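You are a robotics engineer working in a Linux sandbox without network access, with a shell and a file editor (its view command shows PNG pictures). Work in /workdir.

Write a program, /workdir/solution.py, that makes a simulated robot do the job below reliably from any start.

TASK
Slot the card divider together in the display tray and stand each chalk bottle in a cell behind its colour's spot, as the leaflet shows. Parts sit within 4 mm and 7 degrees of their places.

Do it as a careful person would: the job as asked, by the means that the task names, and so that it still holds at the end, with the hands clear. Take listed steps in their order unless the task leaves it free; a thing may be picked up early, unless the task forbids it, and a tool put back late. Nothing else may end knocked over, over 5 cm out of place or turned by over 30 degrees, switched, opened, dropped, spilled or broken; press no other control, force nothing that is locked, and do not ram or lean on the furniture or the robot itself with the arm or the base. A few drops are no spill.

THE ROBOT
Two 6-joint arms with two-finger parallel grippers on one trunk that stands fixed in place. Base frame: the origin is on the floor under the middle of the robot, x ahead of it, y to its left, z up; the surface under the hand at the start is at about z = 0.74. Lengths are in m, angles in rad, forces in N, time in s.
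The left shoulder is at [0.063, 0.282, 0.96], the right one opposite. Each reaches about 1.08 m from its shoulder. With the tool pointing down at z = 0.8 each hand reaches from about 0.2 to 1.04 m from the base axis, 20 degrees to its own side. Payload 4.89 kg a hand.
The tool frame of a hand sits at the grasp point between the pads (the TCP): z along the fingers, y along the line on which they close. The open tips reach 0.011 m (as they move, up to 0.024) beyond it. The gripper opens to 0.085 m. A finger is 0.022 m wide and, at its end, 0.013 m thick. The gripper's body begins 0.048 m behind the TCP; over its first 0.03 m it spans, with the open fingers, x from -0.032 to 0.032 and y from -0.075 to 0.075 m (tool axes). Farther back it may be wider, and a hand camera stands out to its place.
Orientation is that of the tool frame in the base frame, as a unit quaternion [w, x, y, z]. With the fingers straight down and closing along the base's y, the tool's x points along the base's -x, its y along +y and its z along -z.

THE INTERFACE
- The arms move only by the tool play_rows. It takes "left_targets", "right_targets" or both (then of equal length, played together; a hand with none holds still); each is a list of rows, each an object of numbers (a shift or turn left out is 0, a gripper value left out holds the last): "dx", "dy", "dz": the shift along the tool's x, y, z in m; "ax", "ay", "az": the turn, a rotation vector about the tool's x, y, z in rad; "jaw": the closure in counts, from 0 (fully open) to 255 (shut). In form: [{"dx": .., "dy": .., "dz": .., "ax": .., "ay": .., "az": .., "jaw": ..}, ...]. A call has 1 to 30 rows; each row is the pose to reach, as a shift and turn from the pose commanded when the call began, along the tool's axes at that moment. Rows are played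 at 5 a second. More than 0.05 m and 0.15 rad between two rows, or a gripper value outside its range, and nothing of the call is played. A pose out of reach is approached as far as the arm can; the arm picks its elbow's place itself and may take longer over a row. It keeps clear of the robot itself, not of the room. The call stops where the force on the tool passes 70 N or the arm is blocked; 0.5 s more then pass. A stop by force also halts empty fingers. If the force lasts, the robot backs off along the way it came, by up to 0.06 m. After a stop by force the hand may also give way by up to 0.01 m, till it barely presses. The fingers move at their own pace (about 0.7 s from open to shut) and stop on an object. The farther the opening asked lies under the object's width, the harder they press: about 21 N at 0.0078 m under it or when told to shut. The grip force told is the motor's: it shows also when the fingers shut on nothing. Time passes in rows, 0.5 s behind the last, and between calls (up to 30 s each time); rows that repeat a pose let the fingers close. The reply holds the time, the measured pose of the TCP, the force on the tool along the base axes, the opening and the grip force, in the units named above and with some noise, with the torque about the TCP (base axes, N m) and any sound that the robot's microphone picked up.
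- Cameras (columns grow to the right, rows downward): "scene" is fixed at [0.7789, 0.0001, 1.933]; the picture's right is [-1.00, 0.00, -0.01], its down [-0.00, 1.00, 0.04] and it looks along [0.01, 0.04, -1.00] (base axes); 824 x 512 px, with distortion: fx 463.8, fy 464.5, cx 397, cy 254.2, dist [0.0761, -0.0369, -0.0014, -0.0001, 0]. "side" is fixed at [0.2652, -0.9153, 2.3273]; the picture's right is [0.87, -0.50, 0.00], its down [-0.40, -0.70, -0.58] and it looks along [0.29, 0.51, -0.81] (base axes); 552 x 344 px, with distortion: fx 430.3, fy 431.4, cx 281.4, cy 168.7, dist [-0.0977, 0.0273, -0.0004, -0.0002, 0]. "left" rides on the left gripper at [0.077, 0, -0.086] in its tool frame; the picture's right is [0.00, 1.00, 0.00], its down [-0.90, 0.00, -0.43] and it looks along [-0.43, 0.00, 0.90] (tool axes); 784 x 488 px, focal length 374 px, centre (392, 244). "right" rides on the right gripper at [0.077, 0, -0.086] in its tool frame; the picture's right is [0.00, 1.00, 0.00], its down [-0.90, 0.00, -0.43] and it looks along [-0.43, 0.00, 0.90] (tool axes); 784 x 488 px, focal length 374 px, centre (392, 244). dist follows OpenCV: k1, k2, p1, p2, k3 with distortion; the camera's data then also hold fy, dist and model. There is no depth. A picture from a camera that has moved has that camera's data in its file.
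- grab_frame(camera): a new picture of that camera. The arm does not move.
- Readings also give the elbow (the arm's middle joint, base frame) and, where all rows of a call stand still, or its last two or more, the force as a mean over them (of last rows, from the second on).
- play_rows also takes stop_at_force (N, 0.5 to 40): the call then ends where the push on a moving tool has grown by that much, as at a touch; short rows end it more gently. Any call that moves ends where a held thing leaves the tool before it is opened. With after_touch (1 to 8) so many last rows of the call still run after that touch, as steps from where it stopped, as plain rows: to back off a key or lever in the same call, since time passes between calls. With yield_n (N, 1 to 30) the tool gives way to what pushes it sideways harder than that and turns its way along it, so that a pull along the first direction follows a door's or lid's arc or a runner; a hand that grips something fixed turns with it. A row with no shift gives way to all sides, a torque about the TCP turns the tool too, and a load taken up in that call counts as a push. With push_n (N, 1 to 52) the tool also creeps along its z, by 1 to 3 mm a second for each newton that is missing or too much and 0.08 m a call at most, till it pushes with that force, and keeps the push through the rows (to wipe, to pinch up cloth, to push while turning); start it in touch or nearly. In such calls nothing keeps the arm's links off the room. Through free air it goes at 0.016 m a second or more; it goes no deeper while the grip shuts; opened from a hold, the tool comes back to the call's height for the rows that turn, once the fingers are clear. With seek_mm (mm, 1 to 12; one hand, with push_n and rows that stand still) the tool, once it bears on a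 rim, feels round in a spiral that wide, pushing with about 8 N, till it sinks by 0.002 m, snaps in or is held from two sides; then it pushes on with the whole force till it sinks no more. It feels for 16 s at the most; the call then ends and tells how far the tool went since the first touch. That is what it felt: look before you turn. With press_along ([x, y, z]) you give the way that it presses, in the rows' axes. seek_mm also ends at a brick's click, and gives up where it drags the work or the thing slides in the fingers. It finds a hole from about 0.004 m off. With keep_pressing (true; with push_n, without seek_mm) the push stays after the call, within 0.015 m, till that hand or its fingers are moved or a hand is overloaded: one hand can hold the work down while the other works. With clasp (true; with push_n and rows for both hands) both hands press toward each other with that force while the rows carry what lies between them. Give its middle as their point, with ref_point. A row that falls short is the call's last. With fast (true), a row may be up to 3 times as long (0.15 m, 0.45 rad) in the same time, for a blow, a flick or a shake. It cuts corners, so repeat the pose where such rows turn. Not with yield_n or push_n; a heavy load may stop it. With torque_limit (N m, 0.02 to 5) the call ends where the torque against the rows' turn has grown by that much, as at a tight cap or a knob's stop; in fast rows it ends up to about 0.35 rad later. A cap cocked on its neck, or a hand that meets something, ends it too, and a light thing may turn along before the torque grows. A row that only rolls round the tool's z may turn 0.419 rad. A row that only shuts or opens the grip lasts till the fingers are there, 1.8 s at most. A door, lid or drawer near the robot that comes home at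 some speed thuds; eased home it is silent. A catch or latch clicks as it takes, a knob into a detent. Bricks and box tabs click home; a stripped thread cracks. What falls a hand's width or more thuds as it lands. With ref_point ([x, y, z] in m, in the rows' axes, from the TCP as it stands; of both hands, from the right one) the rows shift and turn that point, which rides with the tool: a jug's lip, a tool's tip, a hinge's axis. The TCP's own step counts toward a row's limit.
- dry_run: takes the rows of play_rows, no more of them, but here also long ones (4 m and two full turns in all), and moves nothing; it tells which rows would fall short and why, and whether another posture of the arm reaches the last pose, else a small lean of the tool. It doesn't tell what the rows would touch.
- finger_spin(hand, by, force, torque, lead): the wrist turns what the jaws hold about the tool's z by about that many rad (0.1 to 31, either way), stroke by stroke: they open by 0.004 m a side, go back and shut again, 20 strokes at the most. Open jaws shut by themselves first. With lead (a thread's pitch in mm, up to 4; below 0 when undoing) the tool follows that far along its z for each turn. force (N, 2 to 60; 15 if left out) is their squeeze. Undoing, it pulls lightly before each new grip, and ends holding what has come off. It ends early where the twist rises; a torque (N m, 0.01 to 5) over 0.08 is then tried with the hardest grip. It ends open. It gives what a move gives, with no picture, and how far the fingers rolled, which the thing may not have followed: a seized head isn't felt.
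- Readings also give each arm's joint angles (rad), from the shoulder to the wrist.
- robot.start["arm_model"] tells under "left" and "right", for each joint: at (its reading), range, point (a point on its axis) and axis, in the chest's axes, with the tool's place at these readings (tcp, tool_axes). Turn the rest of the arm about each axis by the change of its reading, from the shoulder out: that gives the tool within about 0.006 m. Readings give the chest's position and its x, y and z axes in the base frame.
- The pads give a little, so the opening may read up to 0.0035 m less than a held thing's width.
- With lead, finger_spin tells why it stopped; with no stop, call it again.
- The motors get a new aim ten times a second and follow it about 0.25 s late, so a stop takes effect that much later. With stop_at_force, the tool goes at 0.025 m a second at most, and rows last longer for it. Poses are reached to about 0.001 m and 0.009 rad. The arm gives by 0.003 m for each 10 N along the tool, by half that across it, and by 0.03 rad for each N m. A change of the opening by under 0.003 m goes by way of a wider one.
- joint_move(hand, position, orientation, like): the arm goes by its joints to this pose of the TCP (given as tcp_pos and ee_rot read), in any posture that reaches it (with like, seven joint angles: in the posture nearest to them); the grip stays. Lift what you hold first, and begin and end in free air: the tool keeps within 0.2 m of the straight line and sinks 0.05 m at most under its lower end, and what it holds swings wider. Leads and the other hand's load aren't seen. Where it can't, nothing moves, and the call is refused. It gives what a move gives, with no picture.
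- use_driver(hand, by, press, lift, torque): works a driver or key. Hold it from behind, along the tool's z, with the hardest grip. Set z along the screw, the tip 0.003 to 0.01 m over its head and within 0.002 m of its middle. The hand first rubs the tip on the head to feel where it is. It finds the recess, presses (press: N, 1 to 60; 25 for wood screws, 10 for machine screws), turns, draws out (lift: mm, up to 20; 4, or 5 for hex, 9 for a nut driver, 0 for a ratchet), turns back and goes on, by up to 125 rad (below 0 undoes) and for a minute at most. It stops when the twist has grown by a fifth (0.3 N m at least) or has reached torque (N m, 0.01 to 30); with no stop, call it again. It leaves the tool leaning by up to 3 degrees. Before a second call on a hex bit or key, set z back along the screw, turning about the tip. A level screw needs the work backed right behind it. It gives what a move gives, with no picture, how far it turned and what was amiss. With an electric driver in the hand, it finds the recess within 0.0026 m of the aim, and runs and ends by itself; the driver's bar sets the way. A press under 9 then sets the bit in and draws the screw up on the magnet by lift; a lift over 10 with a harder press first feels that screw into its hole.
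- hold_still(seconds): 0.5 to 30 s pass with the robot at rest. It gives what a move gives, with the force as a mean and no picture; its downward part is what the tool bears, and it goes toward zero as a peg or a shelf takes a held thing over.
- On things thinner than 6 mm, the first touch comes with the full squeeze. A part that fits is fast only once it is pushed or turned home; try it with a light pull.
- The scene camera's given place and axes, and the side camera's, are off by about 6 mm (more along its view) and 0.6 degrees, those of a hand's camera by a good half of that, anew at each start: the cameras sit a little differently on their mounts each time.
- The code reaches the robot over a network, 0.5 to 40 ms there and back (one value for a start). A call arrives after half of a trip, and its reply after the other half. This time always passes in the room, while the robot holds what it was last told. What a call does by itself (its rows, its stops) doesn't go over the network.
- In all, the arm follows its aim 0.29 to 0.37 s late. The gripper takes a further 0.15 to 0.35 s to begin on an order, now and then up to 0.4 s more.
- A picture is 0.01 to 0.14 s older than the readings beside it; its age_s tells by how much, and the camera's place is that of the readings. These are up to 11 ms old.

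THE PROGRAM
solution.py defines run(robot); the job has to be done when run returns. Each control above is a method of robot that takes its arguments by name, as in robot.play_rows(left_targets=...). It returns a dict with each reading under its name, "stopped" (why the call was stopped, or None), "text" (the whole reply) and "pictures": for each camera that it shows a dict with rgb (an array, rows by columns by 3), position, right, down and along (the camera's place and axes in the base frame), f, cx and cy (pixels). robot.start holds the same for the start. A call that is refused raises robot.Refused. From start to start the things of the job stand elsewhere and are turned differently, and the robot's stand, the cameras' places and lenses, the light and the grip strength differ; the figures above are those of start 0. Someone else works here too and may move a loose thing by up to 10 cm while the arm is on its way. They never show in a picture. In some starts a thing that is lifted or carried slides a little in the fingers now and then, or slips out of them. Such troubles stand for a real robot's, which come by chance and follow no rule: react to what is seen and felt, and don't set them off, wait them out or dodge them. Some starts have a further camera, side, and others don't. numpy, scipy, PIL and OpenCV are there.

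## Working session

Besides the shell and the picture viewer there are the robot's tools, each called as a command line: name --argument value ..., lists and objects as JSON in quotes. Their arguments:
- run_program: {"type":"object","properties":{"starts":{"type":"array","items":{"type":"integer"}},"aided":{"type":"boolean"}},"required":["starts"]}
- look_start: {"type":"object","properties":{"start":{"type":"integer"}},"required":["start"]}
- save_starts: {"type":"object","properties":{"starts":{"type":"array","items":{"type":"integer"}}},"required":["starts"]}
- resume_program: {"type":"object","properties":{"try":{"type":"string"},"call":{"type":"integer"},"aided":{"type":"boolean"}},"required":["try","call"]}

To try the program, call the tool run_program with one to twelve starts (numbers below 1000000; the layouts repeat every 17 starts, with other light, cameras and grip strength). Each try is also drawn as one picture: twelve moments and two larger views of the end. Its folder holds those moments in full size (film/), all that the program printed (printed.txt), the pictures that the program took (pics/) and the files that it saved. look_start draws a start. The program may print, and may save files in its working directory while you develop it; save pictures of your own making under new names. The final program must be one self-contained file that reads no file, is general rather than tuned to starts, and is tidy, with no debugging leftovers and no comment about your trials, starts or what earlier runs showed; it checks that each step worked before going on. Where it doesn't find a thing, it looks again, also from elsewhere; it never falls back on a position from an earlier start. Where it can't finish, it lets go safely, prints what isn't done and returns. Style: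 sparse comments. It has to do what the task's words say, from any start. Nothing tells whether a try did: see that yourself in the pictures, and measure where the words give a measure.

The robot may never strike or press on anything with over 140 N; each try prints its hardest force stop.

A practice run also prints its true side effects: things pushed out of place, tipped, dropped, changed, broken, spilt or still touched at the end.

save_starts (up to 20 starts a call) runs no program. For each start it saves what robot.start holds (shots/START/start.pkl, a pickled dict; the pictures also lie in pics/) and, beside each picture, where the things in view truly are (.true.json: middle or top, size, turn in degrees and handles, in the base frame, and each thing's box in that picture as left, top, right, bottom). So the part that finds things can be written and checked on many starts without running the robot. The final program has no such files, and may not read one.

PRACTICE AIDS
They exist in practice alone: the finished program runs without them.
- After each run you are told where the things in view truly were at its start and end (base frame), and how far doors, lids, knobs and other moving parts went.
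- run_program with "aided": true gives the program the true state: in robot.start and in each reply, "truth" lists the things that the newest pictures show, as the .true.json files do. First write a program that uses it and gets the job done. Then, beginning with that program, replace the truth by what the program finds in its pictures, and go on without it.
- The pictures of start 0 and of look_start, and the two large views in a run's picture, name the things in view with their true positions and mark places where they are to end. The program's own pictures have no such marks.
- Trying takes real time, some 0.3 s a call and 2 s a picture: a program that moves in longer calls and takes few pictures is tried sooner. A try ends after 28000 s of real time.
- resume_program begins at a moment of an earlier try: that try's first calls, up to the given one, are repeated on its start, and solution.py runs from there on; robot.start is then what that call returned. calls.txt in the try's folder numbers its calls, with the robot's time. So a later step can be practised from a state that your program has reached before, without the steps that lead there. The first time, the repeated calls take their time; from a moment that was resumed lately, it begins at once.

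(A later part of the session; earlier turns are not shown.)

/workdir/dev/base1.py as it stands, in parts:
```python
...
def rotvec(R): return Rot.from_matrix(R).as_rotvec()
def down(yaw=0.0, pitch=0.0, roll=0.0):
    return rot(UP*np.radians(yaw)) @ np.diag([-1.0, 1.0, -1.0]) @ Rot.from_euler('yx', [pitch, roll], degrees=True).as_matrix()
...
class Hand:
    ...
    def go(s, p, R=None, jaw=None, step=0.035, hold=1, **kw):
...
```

```bash
cd /workdir; cat runs/005*/printed.txt | cut -c1-170 | head -85
```

```text
grip 10.4 [0.9284 0.4729 0.8199] F [1.2, 1.0, -0.3] w 0.0026 16.0  []
    gripped 10.4 long d rel [-75.    0.6  37. ] at [0.95, 0.401, 0.783] -74.0 1 w 0.0026
    lifted 12.2 long d rel [-75.1  -0.   37.3] at [0.949, 0.401, 0.874] -74.0 0 w 0.0026
    over 15.4 long d rel [-75.   -0.2  36.9] at [0.74, 0.049, 0.864] -90.0 0 w 0.0026
in 19.1 [0.7398 0.125  0.8283] F [0.9, 0.3, 0.3] w 0.0026 16.1  []
floor 21.7 [0.7396 0.1255 0.8218] F [1.0, -0.4, 0.2] w 0.0026 16.3 stopped in row 10 (left hand): the force on the tool changed []
    floor 21.7 long d rel [-74.5  -0.1  36.8] at [0.739, 0.051, 0.785] -90.0 0 w 0.0026
hold 27.4 [ 0.7404 -0.0275  0.8232] F [-2.2, -0.3, 0.2] w 0.0031 16.1  []
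L 27.4 [0.7399 0.125  0.822 ] F [1.0, 0.3, 0.6] w 0.0032 16.1  []
    held 30.0 long d rel [-77.5  -0.4  38.2] at [0.741, 0.05, 0.785] -90.0 0 w 0.0028
grip 36.1 [0.7845 0.3818 0.8203] F [-0.6, -1.1, 0.1] w 0.0033 16.6  []
    gripped 36.1 short  rel [-25.8   0.3  37.4] at [0.792, 0.357, 0.783] -74.0 0 w 0.0033
    lifted 37.9 short  rel [-25.5  -0.1  37.9] at [0.79, 0.357, 0.873] -74.0 0 w 0.0028
    over 42.2 short  rel [-25.6   0.3  37.6] at [0.74, 0.104, 0.861] 0.0 0 w 0.0028
down 45.8 [0.7137 0.1037 0.8595] F [0.2, -0.2, -0.7] w 0.0028 16.1  []
down 48.0 [0.7137 0.1034 0.8401] F [0.6, 0.3, -0.3] w 0.0028 16.1  []
down 49.8 [0.7137 0.1034 0.8278] F [0.3, 0.5, -0.2] w 0.0028 16.3  []
down 51.2 [0.7138 0.103  0.8226] F [0.3, 0.2, 1.1] w 0.0028 16.5 stopped in row 4 (left hand): the force on the tool changed  []
   T long  [0.741, 0.05, 0.785] -90.0 0
   T short [0.74, 0.103, 0.785] 0.0 0
   T short [0.844, 0.372, 0.783] -74.0 0
   T short [0.897, 0.387, 0.783] -74.0 0
grip 66.6 [0.8367 0.3974 0.8196] F [-0.9, 0.3, 0.2] w 0.003 15.8  []
    gripped 66.6 short  rel [-26.5   0.   36.6] at [0.844, 0.372, 0.783] -74.0 0 w 0.003
    lifted 68.4 short  rel [-27.2   0.3  36.2] at [0.845, 0.372, 0.874] -74.0 0 w 0.003
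    over 71.7 short  rel [-27.1  -0.2  36.8] at [0.742, -0.003, 0.863] 0.0 0 w 0.003
down 75.3 [ 0.7137 -0.0026  0.8599] F [-1.0, 1.0, -0.1] w 0.003 16.2  []
down 77.5 [ 0.7128 -0.0027  0.8405] F [-0.1, 0.2, 0.1] w 0.003 16.1  []
down 79.3 [ 0.7142 -0.0026  0.8283] F [-1.0, -0.2, 0.2] w 0.003 16.3  []
down 80.8 [ 0.7141 -0.0025  0.8215] F [0.7, 0.3, 0.3] w 0.003 15.7 stopped in row 5 (left hand): the force on the tool changed  []
   T long  [0.741, 0.051, 0.785] -90.0 0
   T short [0.74, 0.103, 0.785] 0.0 1
   T short [0.741, -0.002, 0.785] 0.0 0
   T short [0.897, 0.387, 0.783] -74.0 0
grip 91.1 [0.8897 0.4111 0.8198] F [0.0, -0.5, -0.1] w 0.003 16.0  []
    gripped 91.1 short  rel [-26.1   0.2  36.8] at [0.897, 0.386, 0.783] -74.0 0 w 0.003
    lifted 92.9 short  rel [-25.9  -0.4  36.8] at [0.897, 0.387, 0.873] -74.0 0 w 0.003
    over 96.2 short  rel [-25.1  -0.2  36.9] at [0.741, 0.051, 0.865] 0.0 0 w 0.003
down 99.8 [0.7137 0.049  0.8597] F [0.0, 0.2, 0.5] w 0.003 15.9  []
down 102.0 [0.7149 0.05   0.8399] F [-0.8, -0.5, -0.6] w 0.003 15.3  []
down 103.6 [0.7139 0.049  0.8275] F [0.7, 0.3, -0.2] w 0.003 16.2  []
down 105.2 [0.714  0.05   0.8216] F [0.6, -0.4, 1.8] w 0.003 16.2 stopped in row 5 (left hand): the force on the tool changed  []
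   T long  [0.74, 0.05, 0.785] -90.0 1
   T short [0.74, 0.103, 0.785] 0.0 0
   T short [0.741, -0.003, 0.785] 0.0 1
   T short [0.739, 0.05, 0.785] 0.0 0
grip 120.6 [ 0.7505 -0.3656  0.8516] F [0.5, 0.6, 0.0] w 0.0266 21.0  []
    gripped 120.6 red ch rel [-0.4  0.9 55.6] at [0.751, -0.365, 0.796] 135.0 0 w 0.0266
    lifted 122.6 red ch rel [-0.8  0.9 56. ] at [0.752, -0.365, 0.935] 135.0 0 w 0.0266
    over 126.2 red ch rel [-0.8  0.5 56.2] at [0.768, 0.108, 0.932] 135.0 1 w 0.0266
    over2 127.5 red ch rel [-0.9  0.2 56.3] at [0.768, 0.113, 0.884] 135.0 1 w 0.0266
in 128.9 [0.7684 0.1125 0.9312] F [-0.3, 0.3, 0.9] w 0.0266 20.5 stopped in row 5 (right hand): the force on the tool changed []
    left 131.9 red ch rel [ 41.5 135.2 218. ] at [0.726, 0.252, 0.762] -167.0 90 w 0.0384
grip 138.2 [ 0.6473 -0.1659  0.8506] F [0.4, -0.2, 0.7] w 0.0268 20.9  []
    gripped 138.2 yellow rel [ 1.3  0.8 54.6] at [0.646, -0.165, 0.796] -86.0 1 w 0.0268
    lifted 140.3 yellow rel [ 1.5  0.2 54.4] at [0.644, -0.164, 0.934] -86.0 1 w 0.0268
    over 142.7 yellow rel [ 1.1  0.6 54.9] at [0.767, 0.071, 0.933] -86.0 1 w 0.0268
    over2 143.9 yellow rel [ 1.1  0.6 55.3] at [0.766, 0.071, 0.884] -86.0 1 w 0.0268
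in 147.8 [0.7674 0.0731 0.8679] F [0.1, 0.3, -1.4] w 0.0268 20.9  []
floor 149.6 [0.7671 0.0735 0.8606] F [-0.1, 0.1, 1.1] w 0.0268 20.4 stopped in row 6 (right hand): the force on the tool changed []
    left 153.2 yellow rel [  1.    0.2 174.5] at [0.765, 0.075, 0.805] -86.0 0 w 0.0377
grip 159.1 [ 0.8751 -0.0914  0.8521] F [0.9, 0.7, -0.3] w 0.0268 20.9  []
    gripped 159.1 blue c rel [-0.   0.4 56.1] at [0.875, -0.091, 0.796] 40.0 1 w 0.0268
    lifted 161.1 blue c rel [ 0.2  0.5 56.1] at [0.875, -0.091, 0.934] 40.0 1 w 0.0268
    over 162.9 blue c rel [ 0.1  0.2 56.3] at [0.768, 0.022, 0.932] 40.0 1 w 0.0268
    over2 164.1 blue c rel [-0.8  0.2 56. ] at [0.767, 0.022, 0.884] 40.0 1 w 0.0268
in 168.0 [0.7681 0.0219 0.8676] F [0.6, 0.2, -0.5] w 0.0268 20.5  []
floor 169.6 [0.7671 0.0228 0.8622] F [-0.1, 0.5, 0.2] w 0.0268 20.7 stopped in row 5 (right hand): the force on the tool changed []
    left 173.0 blue c rel [ -0.6   1.  173.8] at [0.767, 0.024, 0.805] 41.0 0 w 0.0385
grip 178.9 [ 0.7507 -0.1588  0.8521] F [0.1, 1.2, -0.8] w 0.0266 20.5  []
    gripped 178.9 green  rel [-0.3  0.  56.1] at [0.751, -0.159, 0.796] -50.0 0 w 0.0266
    lifted 180.9 green  rel [ 0.1  0.3 56.4] at [0.751, -0.159, 0.935] -50.0 0 w 0.0266
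    over 182.5 green  rel [-0.5  0.3 56.7] at [0.769, -0.029, 0.935] -49.0 0 w 0.0266
    over2 183.8 green  rel [-0.5 -0.2 56.4] at [0.767, -0.031, 0.885] -50.0 0 w 0.0266
in 187.6 [ 0.7664 -0.0292  0.8681] F [-0.2, 0.4, -0.6] w 0.0266 20.4  []
floor 189.2 [ 0.7666 -0.0297  0.8621] F [-0.3, -0.9, -0.2] w 0.0266 20.9 stopped in row 6 (right hand): the force on the tool changed []
    left 192.7 green  rel [  0.6   0.2 175.9] at [0.767, -0.029, 0.805] -49.0 0 w 0.038
grip 200.2 [0.2772 0.3589 0.9446] F [0.4, -0.2, 0.3] w 0.0 16.0  []
    gripped 200.2 red ch rel [-341.3 -741.6  152.6] at [0.617, -0.384, 0.795] -5.0 0 w 0.0
    lifted 201.0 red ch rel [-341.3 -741.6  152.6] at [0.617, -0.384, 0.795] -5.0 0 w 0.0
    over 205.9 red ch rel [ 224.2 -403.6  153. ] at [0.617, -0.384, 0.795] -5.0 0 w 0.0
    over2 207.1 red ch rel [ 198.6 -425.7  112.2] at [0.617, -0.384, 0.795] -5.0 0 w 0.0
in 211.0 [0.7938 0.0582 0.8442] F [0.2, -0.2, 1.1] w 0.0 16.6  []
floor 212.3 [0.7926 0.0608 0.8436] F [1.5, 0.3, 0.3] w 0.0 16.7 stopped in row 4 (right hand): the force on the tool changed []
    left 215.9 red ch rel [ 113.1 -502.   136.3] at [0.617, -0.384, 0.795] -5.0 0 w 0.0378
```

```bash
cd /workdir; cat dev/base1.py > solution.py; cat >> solution.py <<'E'
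def run(robot):
    st={'r':robot.start}
    L,Rr=Hand(robot,'left',st),Hand(robot,'right',st)
    L.go([0.65,0.40,1.02],down(0))
    Rr.go([0.75,-0.365,0.99],down(0))
    def dry(h,p,R):
        d=h.aR.T@(np.array(p)-h.ap); a=rotvec(h.aR.T@R)
        r=robot.dry_run(**{h.side+'_targets':[dict(zip(['dx','dy','dz','ax','ay','az'], map(float,np.r_[d,a])))]})
        return r
    r=dry(Rr,[0.7665,0.1295,0.99],down(0)); print({k:v for k,v in r.items() if k!='pictures'})
    r=Rr.go([0.7665,0.1295,0.99]); print(r['text'])
    robot.grab_frame(camera='scene');robot.grab_frame(camera='side')
    Rr.go([0.75,-0.1,0.99],down(0))
    for lp in ([0.65,0.40,1.02],[0.55,0.55,1.05]):
      L.go(lp)
      for yaw in (0,90):
        for p in ([0.7665,0.1295,0.99],[0.7665,0.1295,0.86],[0.8665,0.1295,0.99],[0.7135,0.1295,0.99],[0.7135,0.18,0.99],[1.05,-0.2,0.99]):
            print(lp,yaw,p,dry(Rr,p,down(yaw))['text'][:300])
E
```

```text
(no output)
```

run_program --starts '[0]' --aided true

```text
start 0: the program ran to its end; ended at 13 s after 33 calls; force stops 0; side effects: none; picture: runs/006_start0/film.png
truly, at the start (base frame, m): long divider strip middle [0.95, 0.401, 0.783], turned -74.0 degrees; short divider strip middle [0.791, 0.357, 0.783], turned -74.0 degrees; short divider strip middle [0.844, 0.372, 0.783], turned -74.0 degrees; short divider strip middle [0.897, 0.387, 0.783], turned -74.0 degrees; red chalk bottle middle [0.751, -0.365, 0.795], turned 135.0 degrees; red chalk bottle middle [0.617, -0.384, 0.795], turned -5.0 degrees; yellow chalk bottle middle [0.646, -0.158, 0.795], turned -86.0 degrees; yellow chalk bottle middle [0.963, -0.206, 0.795], turned -125.0 degrees; blue chalk bottle middle [0.875, -0.09, 0.795], turned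 41.0 degrees; blue chalk bottle middle [0.819, -0.276, 0.795], turned 127.0 degrees; green chalk bottle middle [0.751, -0.159, 0.795], turned -50.0 degrees; green chalk bottle middle [0.66, -0.237, 0.795], turned -16.0 degrees; display tray middle [0.74, 0.05, 0.775], turned -90.0 degrees; grooved block middle [0.871, 0.379, 0.752], turned -74.0 degrees
truly, at the end (base frame, m): long divider strip middle [0.95, 0.401, 0.783], turned -74.0 degrees; short divider strip middle [0.791, 0.357, 0.783], turned -74.0 degrees; short divider strip middle [0.844, 0.372, 0.783], turned -74.0 degrees; short divider strip middle [0.897, 0.387, 0.783], turned -74.0 degrees; red chalk bottle middle [0.751, -0.365, 0.795], turned 135.0 degrees; red chalk bottle middle [0.617, -0.384, 0.795], turned -5.0 degrees; yellow chalk bottle middle [0.646, -0.158, 0.795], turned -86.0 degrees; yellow chalk bottle middle [0.963, -0.206, 0.795], turned -125.0 degrees; blue chalk bottle middle [0.875, -0.09, 0.795], turned 41.0 degrees; blue chalk bottle middle [0.819, -0.276, 0.795], turned 127.0 degrees; green chalk bottle middle [0.751, -0.159, 0.795], turned -50.0 degrees; green chalk bottle middle [0.66, -0.237, 0.795], turned -16.0 degrees; display tray middle [0.74, 0.05, 0.775], turned -90.0 degrees; leaflet middle [1.115, -0.042, 0.873], turned -88.0 degrees
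it does with the tool turned by [0.192, -0.192, 0.0] rad about the base axes)
[0.65, 0.4, 1.02] 90 [0.7665, 0.1295, 0.86] every row is in reach
[0.65, 0.4, 1.02] 90 [0.8665, 0.1295, 0.99] right hand would fall short: row 1 (row 1: joint 3 at its end (1 is at the shoulder); short by 0.1 m and 0.611 rad; no clear posture reaches the last pose from here)
[0.65, 0.4, 1.02] 90 [0.7135, 0.1295, 0.99] every row is in reach
[0.65, 0.4, 1.02] 90 [0.7135, 0.18, 0.99] every row is in reach
[0.65, 0.4, 1.02] 90 [1.05, -0.2, 0.99] right hand would fall short: row 1 (row 1: joint 3 at its end (1 is at the shoulder); short by 0.152 m and 0.75 rad; no clear posture reaches the last pose from here)
[0.55, 0.55, 1.05] 0 [0.7665, 0.1295, 0.99] right hand would fall short: row 1 (row 1: joint 3 at its end (1 is at the shoulder); short by 0.008 m and 0.0 rad; no clear posture reaches the last pose from here; it does with the tool turned by [0.192, -0.192, 0.0] rad about the base axes)
[0.55, 0.55, 1.05] 0 [0.7665, 0.1295, 0.86] every row is in reach
[0.55, 0.55, 1.05] 0 [0.8665, 0.1295, 0.99] right hand would fall short: row 1 (row 1: joint 3 at its end (1 is at the shoulder); short by 0.099 m and 0.0 rad; no clear posture reaches the last pose from here)
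[0.55, 0.55, 1.05] 0 [0.7135, 0.1295, 0.99] every row is in reach
[0.55, 0.55, 1.05] 0 [0.7135, 0.18, 0.99] every row is in reach
[0.55, 0.55, 1.05] 0 [1.05, -0.2, 0.99] right hand would fall short: row 1 (row 1: joint 3 at its end (1 is at the shoulder); short by 0.149 m and 0.0 rad; no clear posture reaches the last pose from here)
[0.55, 0.55, 1.05] 90 [0.7665, 0.1295, 0.99] right hand would fall short: row 1 (row 1: joint 3 at its end (1 is at the shoulder); short by 0.006 m and 0.035 rad; no clear posture reaches the last pose from here; it does with the tool turned by [0.192, -0.192, 0.0] rad about the base axes)
[0.55, 0.55, 1.05] 90 [0.7665, 0.1295, 0.86] every row is in reach
[0.55, 0.55, 1.05] 90 [0.8665, 0.1295, 0.99] right hand would fall short: row 1 (row 1: joint 3 at its end (1 is at the shoulder); short by 0.1 m and 0.611 rad; no clear posture reaches the last pose from here)
[0.55, 0.55, 1.05] 90 [0.7135, 0.1295, 0.99] every row is in reach
[0.55, 0.55, 1.05] 90 [0.7135, 0.18, 0.99] every row is in reach
[0.55, 0.55, 1.05] 90 [1.05, -0.2, 0.99] right hand would fall short: row 1 (row 1: joint 3 at its end (1 is at the shoulder); short by 0.152 m and 0.75 rad; no clear posture reaches the last pose from here)
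```

```bash
cd /workdir; cat runs/006*/printed.txt | cut -c1-400 | head -30
```

```text
{'stopped': None, 'text': 'right hand would fall short: row 1 (row 1: joint 3 at its end (1 is at the shoulder); short by 0.021 m and 0.0 rad; no clear posture reaches the last pose from here; it does with the tool turned by [0.524, 0.0, 0.0] rad about the base axes)', 'right hand would fall short': 'row 1 (row 1: joint 3 at its end (1 is at the shoulder); short by 0.021 m and 0.0 rad; no clear po
clock: 7.8
left_tcp_pos: [0.6485, 0.4021, 1.0198]
left_ee_rot: [0.0, 0.0, 1.0, 0.0]
left_force: [0.0, 0.5, 0.1]
left_moment: [-0.01, 0.01, 0.0]
left_grip_width: 0.0854
left_gripper_force: 0.0
left_joint angles: [-0.199, 0.23, 0.0, 1.628, 1.861, 1.571, -0.199]
left_elbow: [0.1575, 0.4315, 1.3735]
right_tcp_pos: [0.7643, 0.1099, 0.9896]
right_ee_rot: [0.001, 0.0, 1.0, 0.001]
right_force: [0.6, -0.8, -0.5]
right_moment: [-0.03, -0.02, -0.01]
right_grip_width: 0.0856
right_gripper_force: 0.2
right_joint angles: [0.492, 1.213, 0.0, 0.04, 1.255, 1.571, 0.494]
right_elbow: [0.4093, -0.2276, 1.1092]
right hand out of reach, approached as far as the arm can: row 15 (row 15: joint 3 at its end (1 is at the shoulder); short by 0.019 m and 0.0 rad)
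right joints allow a turn about the tool's z of: [2.443, -3.491]
chest position: [0.0001, -0.0, 0.9599]
chest axes: [[1.0, 0.0001, -0.0001], [-0.0001, 1.0, 0.0], [0.0001, 0.0, 1.0]]
[0.65, 0.4, 1.02] 0 [0.7665, 0.1295, 0.99] right hand would fall short: row 1 (row 1: joint 3 at its end (1 is at the shoulder); short by 0.008 m and 0.0 rad; no clear posture reaches the last pose from here; it does with the tool turned by [0.192, -0.192, 0.0] rad about the base axes)
[0.65, 0.4, 1.02] 0 [0.7665, 0.1295, 0.86] every row is in reach
[0.65, 0.4, 1.02] 0 [0.8665, 0.1295, 0.99] right hand would fall short: row 1 (row 1: joint 3 at its end (1 is at the shoulder); short by 0.099 m and 0.0 rad; no clear posture reaches the last pose from here)
[0.65, 0.4, 1.02] 0 [0.7135, 0.1295, 0.99] every row is in reach
[0.65, 0.4, 1.02] 0 [0.7135, 0.18, 0.99] every row is in reach
[0.65, 0.4, 1.02] 0 [1.05, -0.2, 0.99] right hand would fall short: row 1 (row 1: joint 3 at its end (1 is at the shoulder); short by 0.149 m and 0.0 rad; no clear posture reaches the last pose from here)
[0.65, 0.4, 1.02] 90 [0.7665, 0.1295, 0.99] right hand would fall short: row 1 (row 1: joint 3 at its end (1 is at the shoulder); short by 0.006 m and 0.035 rad; no clear posture reaches the last pose from here; it does with the tool turned by [0.192, -0.192, 0.0] rad about the base axes)
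[0.65, 0.4, 1.02] 90 [0.7665, 0.1295, 0.86] every row is in reach
```

```bash
cd /workdir; cat > dev/base2.py <<'E'
import numpy as np, cv2, pickle, itertools
from scipy.spatial.transform import Rotation as Rot
UP = np.array([0.0, 0.0, 1.0])
FLIP = np.diag([-1.0, 1.0, -1.0])
def rot(v): return Rot.from_rotvec(v).as_matrix()
def rotvec(R): return Rot.from_matrix(R).as_rotvec()
def wrap(a): return (a+180)%360-180
def flat(yaw): return np.array([np.cos(np.radians(yaw)), np.sin(np.radians(yaw)), 0.0])
def tool(yaw=0.0, lean=0.0, roll=0.0):
    return Rot.from_euler('ZYX',[yaw,-lean,roll],degrees=True).as_matrix()@FLIP
def angles(R):
    a=Rot.from_matrix(R@FLIP).as_euler('ZYX',degrees=True); return a*[1,-1,1]
def counts(w): return float(np.clip((0.0855-w)/0.0855*255,0,255))
class Hand:
    def __init__(s, robot, side, st):
        s.robot, s.side, s.st = robot, side, st
        s.ap, s.aR = s.p, s.R
        s.sg = 1 if side=='left' else -1
        s.foot=np.array([0.06,0.42*s.sg,0.96])
    def bearing(s,p):
        v=np.array(p)-s.foot; return np.degrees(np.arctan2(v[1],v[0])+s.sg*np.arcsin(min(1,0.134/np.hypot(v[0],v[1]))))
    def slack(s,p,R):
        W=np.array(p)-0.242*R[:,2]; u=flat(s.bearing(W)); n=np.cross(UP,u)
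        e=np.cross(R[:,2],n); 
        if np.linalg.norm(e)<0.5: return -1
        e/=np.linalg.norm(e)
        if -R[:,0]@e<np.cos(np.radians(168)): return -1
        v=W-0.1*e-s.foot
        return 0.816-np.hypot(v@u,v[2])
    @property
    def p(s): return np.array(s.st['r'][s.side+'_tcp_pos'])
    @property
    def R(s):
        w,x,y,z = s.st['r'][s.side+'_ee_rot']; return Rot.from_quat([x,y,z,w]).as_matrix()
    @property
    def width(s): return s.st['r'][s.side+'_grip_width']
    def call(s,rows,**kw):
        r = s.robot.play_rows(**{s.side+'_targets':rows}, **kw); s.st['r']=r
        if 'out of reach' in r['text']: print('REACH',[l for l in r['text'].split('\n') if 'out of reach' in l])
        s.st['watch'](r); return r
    def go(s, p, R=None, jaw=None, step=0.035, hold=1, **kw):
        p=np.array(p,float); R = s.aR if R is None else R
        a0,a1=angles(s.aR),angles(R)
        a0[0]=s.bearing(s.ap)+wrap(a0[0]-s.bearing(s.ap)); a1[0]=s.bearing(p)+wrap(a1[0]-s.bearing(p))
        p0=s.ap; dist=np.linalg.norm(p-p0)
        n=int(max(1,np.ceil(dist/step),np.ceil(np.abs(a1-a0).sum()/7.5)))
        path=[(p0+(p-p0)*k/n,tool(*(a0+(a1-a0)*k/n))) for k in range(1,n+1)]; path+=path[-1:]*hold
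        for i in range(0,len(path),30):
            part=path[i:i+30]
            rows=[dict(zip(['dx','dy','dz','ax','ay','az'], map(float,np.r_[s.aR.T@(q-s.ap),rotvec(s.aR.T@Q)]))) for q,Q in part]
            if jaw is not None:
                for r in rows: r['jaw']=counts(jaw)
            r=s.call(rows,**kw)
            if r['stopped']:
                if 'as much as was asked' in r['stopped']:
                    u=(p-p0)/dist; s.ap=p0+u*((s.p-p0)@u)
                else:
                    print('STOP',r['clock'],r['stopped'],len(rows)); s.ap,s.aR=s.p,s.R
                return r
            s.ap,s.aR=part[-1]
            if 'out of reach' in r['text']: s.ap,s.aR=s.p,s.R
        if hold and dist>0.005 and np.linalg.norm(r[s.side+'_force'])<2.5:
            s.ap=s.ap+0.2*(s.p-s.ap); s.aR=s.aR@rot(0.2*rotvec(s.aR.T@s.R))
        return r
    def jaw(s, w):
        return s.call([{'jaw':counts(w)}]*2)
    def look(s, name='x'):
        r=s.robot.grab_frame(camera=s.side)
        pic=dict(r['pictures'][s.side]); s.st['n']=s.st.get('n',0)+1
        pic['png']=cv2.imencode('.png',pic.pop('rgb'))[1]
        pickle.dump(dict(pic=pic,truth=r.get('truth'),p=s.p,R=s.R,side=s.side,w=s.width,read={k:v for k,v in s.st['r'].items() if k not in('pictures','truth','text')}), open('%03d_%s_%s.pkl'%(s.st['n'],s.side,name),'wb'))
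        if 'truth' in r: s.st['r']['truth']=r['truth']
        return r
    def view(s,target,dist,yaw,lean,margin=0.015):
        "tool pose that has target a little above the picture's middle"
        for extra in (0,8,16,24,32,40):
            R=rot(np.cross(flat(s.bearing(target)),UP)*np.radians(extra))@tool(yaw,lean)
            d=np.array([-0.25,0,0.968])
            p=np.array(target)-R@(d*dist+[0.077,0,-0.086])
            if s.slack(p,R)>margin: return p,R
        print('no view',target,yaw,lean); return None
    def rep(s,tag=''):
        r=s.st['r']; extra=[l for l in r['text'].split('\n') if not l.startswith(('left','right','chest','clock','stopped'))]
        print(tag, r['clock'], s.p, 'F',r[s.side+'_force'], 'w',r[s.side+'_grip_width'], r[s.side+'_gripper_force'], (r['stopped'] or '')[:60], extra)
def tr(r,name):
    return [t for t in r['truth'] if name in t['name']]
def near(r,name,p):
    c=tr(r,name)
    return min(c,key=lambda t:np.linalg.norm(np.array(t['centre'])-p)) if c else None
E
cat > dev/aided2.py <<'E'
def run(robot):
    st={'r':robot.start}
    L,Rr=Hand(robot,'left',st),Hand(robot,'right',st)
    H={'h':None}; known=[dict(t) for t in robot.start['truth']]
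    def watch(r):
        extra=[l for l in r['text'].split('\n') if not l.startswith(('left','right','chest','clock','stopped'))]
        if extra: print('TEXT',r['clock'],extra)
        h=H['h']; ht=None
        if h:
            ht=near(r,H['name'],h.p+h.R@H['rel'])
            if ht:
                rel=h.R.T@(np.array(ht['centre'])-h.p)
                if np.linalg.norm(rel-H['rel'])>0.0016 or abs(ht['tilt']-H['tilt'])>1:
                    print('SLID',r['clock'],'since grip %.1f'%(r['clock']-H['t']),ht['name'],'world d',np.round(h.R@(rel-H['rel'])*1000,1),'at',ht['centre'],ht['yaw'],ht['tilt'],ht['foot_top_z'],'w',h.width)
                    H['rel']=rel; H['tilt']=ht['tilt']; H['slid']=True
        for t in r['truth']:
            c=[k for k in known if k['name']==t['name']]
            if not c: known.append(dict(t)); continue
            k=min(c,key=lambda k:np.linalg.norm(np.array(k['centre'])-t['centre']))
            if np.linalg.norm(np.array(k['centre'])-t['centre'])>0.003:
                if t is not ht and not (h and H['name'] in t['name']): print('MOVED',r['clock'],t['name'],k['centre'],t['centre'],k['yaw'],t['yaw'],t['tilt'])
                k.update(t)
    st['watch']=watch
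    def grab(h,name):
        h.jaw(0); t=near(st['r'],name,h.p)
        H.update(h=h,name=name,rel=h.R.T@(np.array(t['centre'])-h.p),tilt=t['tilt'],t=st['r']['clock'],slid=False); print('grip',st['r']['clock'],name,h.width,st['r'][h.side+'_gripper_force'],np.round(angles(h.R)))
    def let(h,w): H['h']=None; h.jaw(w); known[:]=[k for k in known if k['name']!=''] 
    def lost(h): return h.width<0.0012
    L.go([0.66,0.25,1.08],tool(0)); L.look('survey'); L.go([0.62,0.42,1.05],tool(0))
    Rr.go([0.66,-0.2,1.08],tool(0)); Rr.look('survey')
    tray=np.array(tr(st['r'],'tray')[0]['centre']); rim=np.array([tray[0],tray[1],0.804])
    for h in (Rr,L):
        for yaw,lean,dist in [(-70,-10,0.24),(0,10,0.22),(70,-10,0.24),(130*-h.sg,-15,0.24),(0,-20,0.24)]:
            v=h.view(rim,dist,yaw,lean)
            if v: h.go(*v); h.look('cal')
        h.go([0.66,-0.33 if h is Rr else 0.3,1.02],tool(0))
    def pick_strip(name,options,jaw=0.03):
        for i in range(4):
            ts=[t for t in tr(st['r'],name) if np.linalg.norm(np.array(t['centre'][:2])-tray[:2])>0.1]
            if not ts: L.go([0.66,0.25,1.08],tool(0)); L.look('survey'); continue
            t=min(ts,key=lambda t:t['centre'][0]); c=np.array(t['centre'])
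            if t['tilt']>10: print('FLAT',t); return None
            top=c+[0,0,0.035]
            v=L.view(top,0.19 if name=='long' else 0.15,t['yaw']+90,5)
            if v: L.go(*v,jaw=0.085); L.look('face_'+name)
            best=None
            for off,lean,places in options:
              for flip in (0,180):
                for roll in (0,-3,3,-6,6):
                  R=tool(t['yaw']+flip,lean,roll); g=top-flat(t['yaw']+flip)*off-UP*0.011-R[:,2]*0.012
                  sl=min([L.slack(g,R),L.slack(g+UP*0.03,R),L.slack(g+UP*0.09,R)+0.005]+[L.slack(q-tool(y,lean)[:,2]*0.012,tool(y,lean)) for q,y in places])
                  cost=abs(lean)+3*abs(roll)+(0 if sl>0.012 else 200-1000*sl)
                  if best is None or cost<best[0]: best=(cost,g,R,lean,off,sl)
            _,g,R,lean,off,sl=best; print('plan',name,np.round(angles(R)),round(sl,3))
            L.go(g+UP*0.075,R,jaw=jaw); L.look('hover_'+name)
            t2=near(st['r'],name,c)
            if np.linalg.norm(np.array(t2['centre'])-c)>0.002: continue
            L.go(g,R,step=0.02); grab(L,name); L.look('gripped_'+name)
            L.go(g+UP*0.09,R,step=0.02)
            if lost(L): H['h']=None; L.look('lost'); L.go(g+UP*0.12); continue
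            L.look('lifted_'+name)
            return lean
    def inhand(h): 
        t=near(st['r'],H['name'],h.p); return h.R.T@(np.array(t['centre'])-h.p)
    lean=pick_strip('long',[(0.075,l,[(tray*[1,1,0]+[0,0.075,0.89],-90)]) for l in (0,10,20,30)])
    if lean is None: return
    R=tool(-90,lean); goal=np.array([tray[0],tray[1],0.785])
    L.go(goal+UP*0.08-R@inhand(L),R); L.look('over_long')
    if lost(L): print('LOST',tr(st['r'],'long')); robot.grab_frame(camera='scene'); return
    g=goal-R@inhand(L); L.go(g+UP*0.07,R)
    r=L.go(g+UP*0.006,R,step=0.006,stop_at_force=5)
    if r['stopped']: L.rep('JAM'); return
    L.go(g-UP*0.006,R,step=0.0015,stop_at_force=3)
    R=tool(90); g=tray*[1,1,0]+[0,-0.079,0.822]
    Rr.go(g+UP*0.09,R,jaw=0.02); Rr.look('hold_hover'); Rr.go(g,R,step=0.015); Rr.jaw(0)
    let(L,0.015); L.go(L.ap+[0,0,0.09])
    for k in [1,-1,0]:
        goal=np.array([tray[0],tray[1]+k*0.053,0.785])
        L.go(L.ap*[1,1,0]+[0,0.1,0.93])
        if k==1:
            v=L.view(goal+[0,0.03,0.03],0.2,0,5)
            if v: L.go(*v,jaw=0.085); L.look('slot'); L.go(L.ap+[0,0.1,0.0])
        lean=pick_strip('short',[(0.026,l,[(goal+[-0.026,0,0.105],0)]) for l in (0,10,20,30)])
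        if lean is None: return
        R=tool(0,lean)
        if k==1: L.go(goal+[0,0.09,0.09]-R@inhand(L),R)
        L.go(goal+UP*0.08-R@inhand(L),R); L.look('over_short')
        if lost(L): print('LOST',tr(st['r'],'short')); robot.grab_frame(camera='scene'); return
        g=goal-R@inhand(L); L.go(g+UP*0.075,R)
        r=L.go(g+UP*0.006,R,step=0.005,stop_at_force=5)
        if r['stopped']: L.rep('JAM'); print(tr(st['r'],'strip')); return
        L.go(g-UP*0.006,R,step=0.0015,stop_at_force=4)
        let(L,0.012); L.go(L.ap+[0,0,0.09],step=0.015)
        if k==1:
            Rr.jaw(0.015); Rr.go(Rr.ap+[0,0,0.1],step=0.02); Rr.go([0.66,-0.42,1.0],tool(0))
        v=L.view(goal*[1,1,0]+[0,-k*0.053,0.82],0.22,0,0)
        if v: L.go(*v,jaw=0.085); L.look('divider')
    print([(t['centre'],t['yaw'],t['tilt']) for t in tr(st['r'],'strip')])
    L.go([0.62,0.45,1.02],tool(0))
    for row in (1,-1):
        for col,name in enumerate(['red','yellow','blue','green']):
          for attempt in range(4):
            if col==0 or attempt: Rr.go([0.66,-0.25,1.08],tool(0),jaw=0.085); Rr.look('survey')
            bs=[t for t in tr(st['r'],name) if abs(t['centre'][1]-tray[1])>0.11 or abs(t['centre'][0]-tray[0])>0.06]
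            if not bs: print('none',name); continue
            t=bs[0]; c=np.array(t['centre']); goal=np.array([tray[0]+row*0.0265,tray[1]+(1.5-col)*0.053,0.8055])
            if t['tilt']>10: print('FALLEN',t); robot.grab_frame(camera='scene'); break
            for lean in (0,10,20,25,30,35):
                R=tool(Rr.bearing(c),lean); R2=tool(Rr.bearing(goal),lean)
                g=c+UP*0.0455-R[:,2]*0.012; g2=goal+UP*0.0455-R2[:,2]*0.012
                if min(Rr.slack(g+UP*0.135,R),Rr.slack(g2+UP*0.125,R2))>0.015: break
            Rr.go(g+UP*0.135,R,jaw=0.085); Rr.go(g+UP*0.06,R); Rr.look('hover_'+name)
            t2=near(st['r'],name,c)
            if np.linalg.norm(np.array(t2['centre'])-c)>0.002: Rr.go(g+UP*0.135); continue
            Rr.go(g,R,step=0.02,jaw=0.055); grab(Rr,name)
            if col==0: Rr.look('gripped_'+name)
            Rr.go(g+UP*0.135,R,step=0.025)
            if not lost(Rr): Rr.go(g2+UP*0.125,R2)
            if not lost(Rr): Rr.go(goal-R2@inhand(Rr)+UP*0.078,R2); Rr.look('over_'+name)
            if lost(Rr): H['h']=None; Rr.look('lost'); print('LOST',st['r']['clock']); Rr.go(Rr.ap*[1,1,0]+UP*0.99); continue
            g=goal-R2@inhand(Rr)
            r=Rr.go(g+UP*0.006,R2,step=0.005,stop_at_force=5)
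            if r['stopped']: Rr.rep('JAM')
            else: Rr.go(g-UP*0.006,R2,step=0.002,stop_at_force=3)
            let(Rr,0.038); Rr.go(g2+UP*0.1,step=0.02); break
    v=Rr.view(rim,0.26,0,0); Rr.go(*v,jaw=0.085); Rr.look('final')
E
cat dev/base2.py dev/aided2.py > solution.py
```

```text
(no output)
```

run_program --starts '[9,8]' --aided true

```text
start 9: the program ran to its end; ended at 356 s after 224 calls; force stops 0; side effects: none; picture: runs/007_start9/film.png
truly, at the start (base frame, m): long divider strip middle [0.995, 0.373, 0.783], turned -110.0 degrees; short divider strip middle [0.84, 0.428, 0.783], turned -110.0 degrees; short divider strip middle [0.892, 0.409, 0.783], turned -110.0 degrees; short divider strip middle [0.943, 0.391, 0.783], turned -110.0 degrees; red chalk bottle middle [0.883, -0.351, 0.795], turned -11.0 degrees; red chalk bottle middle [0.721, -0.35, 0.795], turned 21.0 degrees; yellow chalk bottle middle [0.759, -0.128, 0.795], turned -105.0 degrees; yellow chalk bottle middle [0.964, -0.28, 0.795], turned -116.0 degrees; blue chalk bottle middle [0.838, -0.15, 0.795], turned 37.0 degrees; blue chalk bottle middle [0.856, -0.26, 0.795], turned 111.0 degrees; green chalk bottle middle [0.988, -0.117, 0.795], turned -146.0 degrees; green chalk bottle middle [0.746, -0.267, 0.795], turned -78.0 degrees; display tray middle [0.84, 0.05, 0.775], turned -90.0 degrees
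truly, at the end (base frame, m): long divider strip middle [0.84, 0.049, 0.785], turned 90.0 degrees; short divider strip middle [0.84, 0.103, 0.785], turned 0.0 degrees; short divider strip middle [0.84, -0.003, 0.785], turned 0.0 degrees; short divider strip middle [0.84, 0.049, 0.785], turned 180.0 degrees; red chalk bottle middle [0.868, 0.129, 0.805], turned 20.0 degrees; red chalk bottle middle [0.814, 0.129, 0.805], turned 54.0 degrees; yellow chalk bottle middle [0.866, 0.076, 0.805], turned -95.0 degrees; yellow chalk bottle middle [0.815, 0.076, 0.805], turned -92.0 degrees; blue chalk bottle middle [0.866, 0.023, 0.805], turned 47.0 degrees; blue chalk bottle middle [0.814, 0.022, 0.805], turned 131.0 degrees; green chalk bottle middle [0.867, -0.03, 0.805], turned -139.0 degrees; green chalk bottle middle [0.813, -0.03, 0.805], turned -61.0 degrees; display tray middle [0.84, 0.049, 0.775], turned -90.0 degrees; grooved block middle [0.923, 0.398, 0.752], turned -109.0 degrees; leaflet middle [1.219, -0.039, 0.873], turned -98.0 degrees
 0.805] [0.814, 0.129, 0.805] 20.0 54.0 0
MOVED 352.6 yellow chalk bottle [0.815, 0.076, 0.805] [0.866, 0.076, 0.805] -92.0 -95.0 0
MOVED 352.6 yellow chalk bottle [0.866, 0.076, 0.805] [0.815, 0.076, 0.805] -95.0 -92.0 0
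MOVED 352.6 blue chalk bottle [0.814, 0.022, 0.805] [0.866, 0.023, 0.805] 131.0 47.0 0
MOVED 352.6 blue chalk bottle [0.866, 0.023, 0.805] [0.814, 0.022, 0.805] 47.0 131.0 0
MOVED 352.6 green chalk bottle [0.813, -0.03, 0.806] [0.867, -0.03, 0.805] -61.0 -139.0 0
MOVED 352.6 green chalk bottle [0.867, -0.03, 0.805] [0.813, -0.03, 0.805] -139.0 -61.0 0
MOVED 354.6 short divider strip [0.84, 0.049, 0.785] [0.84, 0.103, 0.785] 180.0 0.0 0
MOVED 354.6 short divider strip [0.84, 0.103, 0.785] [0.84, -0.003, 0.785] 0.0 0.0 0
MOVED 354.6 short divider strip [0.84, -0.003, 0.785] [0.84, 0.049, 0.785] 0.0 180.0 0
MOVED 354.6 red chalk bottle [0.814, 0.129, 0.805] [0.868, 0.129, 0.805] 54.0 20.0 0
MOVED 354.6 red chalk bottle [0.868, 0.129, 0.805] [0.814, 0.129, 0.805] 20.0 54.0 0
MOVED 354.6 yellow chalk bottle [0.815, 0.076, 0.805] [0.866, 0.076, 0.805] -92.0 -95.0 0
MOVED 354.6 yellow chalk bottle [0.866, 0.076, 0.805] [0.815, 0.076, 0.805] -95.0 -92.0 0
MOVED 354.6 blue chalk bottle [0.814, 0.022, 0.805] [0.866, 0.023, 0.805] 131.0 47.0 0
MOVED 354.6 blue chalk bottle [0.866, 0.023, 0.805] [0.814, 0.022, 0.805] 47.0 131.0 0
MOVED 354.6 green chalk bottle [0.813, -0.03, 0.805] [0.867, -0.03, 0.805] -61.0 -139.0 0
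MOVED 354.6 green chalk bottle [0.867, -0.03, 0.805] [0.813, -0.03, 0.805] -139.0 -61.0 0
MOVED 356.2 short divider strip [0.84, 0.049, 0.785] [0.84, 0.103, 0.785] 180.0 0.0 0
MOVED 356.2 short divider strip [0.84, 0.103, 0.785] [0.84, -0.003, 0.785] 0.0 0.0 0
MOVED 356.2 short divider strip [0.84, -0.003, 0.785] [0.84, 0.049, 0.785] 0.0 180.0 0
MOVED 356.2 red chalk bottle [0.814, 0.129, 0.805] [0.868, 0.129, 0.805] 54.0 20.0 0
MOVED 356.2 red chalk bottle [0.868, 0.129, 0.805] [0.814, 0.129, 0.805] 20.0 54.0 0
MOVED 356.2 yellow chalk bottle [0.815, 0.076, 0.805] [0.866, 0.076, 0.805] -92.0 -95.0 0
MOVED 356.2 yellow chalk bottle [0.866, 0.076, 0.805] [0.815, 0.076, 0.805] -95.0 -92.0 0
MOVED 356.2 blue chalk bottle [0.814, 0.022, 0.805] [0.866, 0.023, 0.805] 131.0 47.0 0
MOVED 356.2 blue chalk bottle [0.866, 0.023, 0.805] [0.814, 0.022, 0.805] 47.0 131.0 0
MOVED 356.2 green chalk bottle [0.813, -0.03, 0.805] [0.867, -0.03, 0.805] -61.0 -139.0 0
MOVED 356.2 green chalk bottle [0.867, -0.03, 0.805] [0.813, -0.03, 0.805] -139.0 -61.0 0

start 8: the program crashed; ended at 40 s after 24 calls; force stops 0; side effects: none; picture: runs/007_start8/film.png
truly, at the start (base frame, m): long divider strip middle [0.919, 0.151, 0.783], turned -79.0 degrees; short divider strip middle [0.757, 0.12, 0.783], turned -79.0 degrees; short divider strip middle [0.811, 0.13, 0.783], turned -79.0 degrees; short divider strip middle [0.865, 0.141, 0.783], turned -79.0 degrees; red chalk bottle middle [0.886, -0.536, 0.795], turned 128.0 degrees; red chalk bottle middle [0.756, -0.512, 0.795], turned 19.0 degrees; yellow chalk bottle middle [0.717, -0.308, 0.795], turned -107.0 degrees; yellow chalk bottle middle [1.064, -0.362, 0.795], turned -81.0 degrees; blue chalk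 bottle middle [0.812, -0.33, 0.795], turned -79.0 degrees; blue chalk bottle middle [0.889, -0.444, 0.795], turned 69.0 degrees; green chalk bottle middle [0.971, -0.318, 0.795], turned -163.0 degrees; green chalk bottle middle [0.775, -0.41, 0.795], turned -69.0 degrees; grooved block middle [0.838, 0.135, 0.752], turned -79.0 degrees; display tray middle [0.84, -0.1, 0.775], turned -90.0 degrees
truly, at the end (base frame, m): long divider strip middle [0.919, 0.151, 0.783], turned -79.0 degrees; short divider strip middle [0.757, 0.12, 0.783], turned -79.0 degrees; short divider strip middle [0.811, 0.13, 0.783], turned -79.0 degrees; short divider strip middle [0.865, 0.141, 0.783], turned -79.0 degrees; red chalk bottle middle [0.886, -0.536, 0.795], turned 128.0 degrees; red chalk bottle middle [0.756, -0.512, 0.795], turned 19.0 degrees; yellow chalk bottle middle [0.717, -0.308, 0.795], turned -107.0 degrees; yellow chalk bottle middle [1.064, -0.362, 0.795], turned -81.0 degrees; blue chalk bottle middle [0.812, -0.33, 0.795], turned -79.0 degrees; blue chalk bottle middle [0.889, -0.444, 0.795], turned 69.0 degrees; green chalk bottle middle [0.971, -0.318, 0.795], turned -163.0 degrees; green chalk bottle middle [0.775, -0.41, 0.795], turned -69.0 degrees; display tray middle [0.84, -0.1, 0.775], turned -90.0 degrees; grooved block middle [0.838, 0.135, 0.752], turned -79.0 degrees; leaflet middle [1.172, 0.001, 0.873], turned -85.0 degrees
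REACH ['left hand out of reach, approached as far as the arm can: row 5 (row 5: joint 3 at its end (1 is at the shoulder); short by 0.003 m and 0.122 rad)']
Traceback (most recent call last):
  File "solution.py", line 124, in run
    if v: h.go(*v); h.look('cal')
          ~~~~^^^^
  File "solution.py", line 53, in go
    r=s.call(rows,**kw)
  File "solution.py", line 38, in call
    r = s.robot.play_rows(**{s.side+'_targets':rows}, **kw); s.st['r']=r
Refused: row 1 steps farther than a row can; nothing moved
```

```bash
cd /workdir; ls runs; ls runs/007*/ | head -20
```

```text
002_start0
003_start0
004_start0
005_start0
006_start0
007_start8
007_start9
runs/007_start8/:
001_left_survey.pkl
002_right_survey.pkl
003_right_cal.pkl
004_right_cal.pkl
005_right_cal.pkl
006_right_cal.pkl
007_right_cal.pkl
008_left_cal.pkl
009_left_cal.pkl
010_left_cal.pkl
calls.txt
film
film.png
pics
printed.txt
solution.py

runs/007_start9/:
001_left_survey.pkl
```

```bash
cd /workdir; grep -v MOVED runs/007_start9/printed.txt | cut -c1-200; cat > dev/util.py <<'E'
import pickle, cv2, numpy as np, glob, os
def load(f):
    d=pickle.load(open(f,'rb'))
    if 'png' in d['pic']: d['pic']['rgb']=cv2.imdecode(d['pic'].pop('png'),1)
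    return d
def sheet(ims,out,cols=3,scale=1.0,labels=None):
    ims=[cv2.resize(np.ascontiguousarray(i),None,fx=scale,fy=scale,interpolation=cv2.INTER_AREA if scale<1 else cv2.INTER_CUBIC) for i in ims]
    h=max(i.shape[0] for i in ims); w=max(i.shape[1] for i in ims)
    rows=(len(ims)+cols-1)//cols; S=np.zeros((rows*h,cols*w,3),np.uint8)
    for k,i in enumerate(ims):
        if i.ndim==2: i=np.dstack([i]*3)
        i=i[:,:,::-1].copy()
        if labels: cv2.putText(i,str(labels[k]),(5,15),0,0.5,(255,0,255),1)
        S[k//cols*h:k//cols*h+i.shape[0],k%cols*w:k%cols*w+i.shape[1]]=i
    cv2.imwrite(out,S)
if __name__=='__main__':
    import sys
    fs=sys.argv[4:]
    sheet([load(f)['pic']['rgb'] for f in fs],sys.argv[1],int(sys.argv[2]),float(sys.argv[3]),[f.replace('runs/','')[:-4] for f in fs])
E
ls runs/007_start9/*.pkl | xargs -n1 basename | tr '\n' ' '; python3 dev/util.py v/a.png 4 0.55 runs/007_start9/00*.pkl runs/007_start9/01[0-2]*.pkl;  python3 dev/util.py v/b.png 4 0.6 runs/007_start9/01[3-9]*.pkl runs/007_start9/02[0-4]*.pkl
```

```text
REACH ['right hand out of reach, approached as far as the arm can: row 8 (row 8: joint 3 at its end (1 is at the shoulder); short by 0.004 m and 0.087 rad)']
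REACH ['left hand out of reach, approached as far as the arm can: row 8 (row 8: joint 3 at its end (1 is at the shoulder); short by 0.002 m and 0.07 rad)']
plan long [70.  0. -6.] 0.019
grip 52.5 long 0.0033 20.1 [70. -0. -6.]
SLID 59.8 since grip 7.3 long divider strip world d [-0.9  0.1 -0.3] at [0.84, 0.049, 0.865] 90.0 0 [0.83, 0.901] w 0.0028
plan short [-109.   -0.    0.] 0.086
grip 90.7 short 0.0031 19.4 [-109.    0.   -0.]
plan short [-109.   -0.    0.] 0.04
grip 127.5 short 0.0029 20.4 [-109.    0.    0.]
plan short [71. -0.  0.] 0.026
grip 156.4 short 0.0025 20.6 [71. -0. -0.]
[([0.84, 0.049, 0.785], 90.0, 0), ([0.84, 0.103, 0.785], 0.0, 0), ([0.84, -0.003, 0.785], 0.0, 0), ([0.84, 0.049, 0.785], 180.0, 0)]
grip 185.6 red 0.027 24.9 [-5. 25.  1.]
grip 208.3 yellow 0.0267 24.6 [12. 20.  0.]
grip 229.7 blue 0.0267 24.7 [10. 20. -0.]
grip 249.9 green 0.0266 24.9 [10. 25.  0.]
grip 272.5 red 0.0266 25.0 [-5. 20.  0.]
grip 296.3 yellow 0.0263 24.8 [ 0. 20.  0.]
grip 318.6 blue 0.0269 25.2 [ 2. 10.  0.]
grip 340.4 green 0.0268 24.9 [ 2.  0. -0.]
001_left_survey.pkl 002_right_survey.pkl 003_right_cal.pkl 004_right_cal.pkl 005_right_cal.pkl 006_right_cal.pkl 007_right_cal.pkl 008_left_cal.pkl 009_left_cal.pkl 010_left_cal.pkl 011_left_cal.pkl 012_left_cal.pkl 013_left_face_long.pkl 014_left_hover_long.pkl 015_left_gripped_long.pkl 016_left_lifted_long.pkl 017_left_over_long.pkl 018_right_hold_hover.pkl 019_left_slot.pkl 020_left_face_short.pkl 021_left_hover_short.pkl 022_left_gripped_short.pkl 023_left_lifted_short.pkl 024_left_over_short.pkl 025_left_divider.pkl 026_left_face_short.pkl 027_left_hover_short.pkl 028_left_gripped_short.pkl 029_left_lifted_short.pkl 030_left_over_short.pkl 031_left_divider.pkl 032_left_face_short.pkl 033_left_hover_short.pkl 034_left_gripped_short.pkl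 035_left_lifted_short.pkl 036_left_over_short.pkl 037_left_divider.pkl 038_right_survey.pkl 039_right_hover_red.pkl 040_right_gripped_red.pkl 041_right_over_red.pkl 042_right_hover_yellow.pkl 043_right_over_yellow.pkl 044_right_hover_blue.pkl 045_right_over_blue.pkl 046_right_hover_green.pkl 047_right_over_green.pkl 048_right_survey.pkl 049_right_hover_red.pkl 050_right_gripped_red.pkl 051_right_over_red.pkl 052_right_hover_yellow.pkl 053_right_over_yellow.pkl 054_right_hover_blue.pkl 055_right_over_blue.pkl 056_right_hover_green.pkl 057_right_over_green.pkl 058_right_final.pkl 
```

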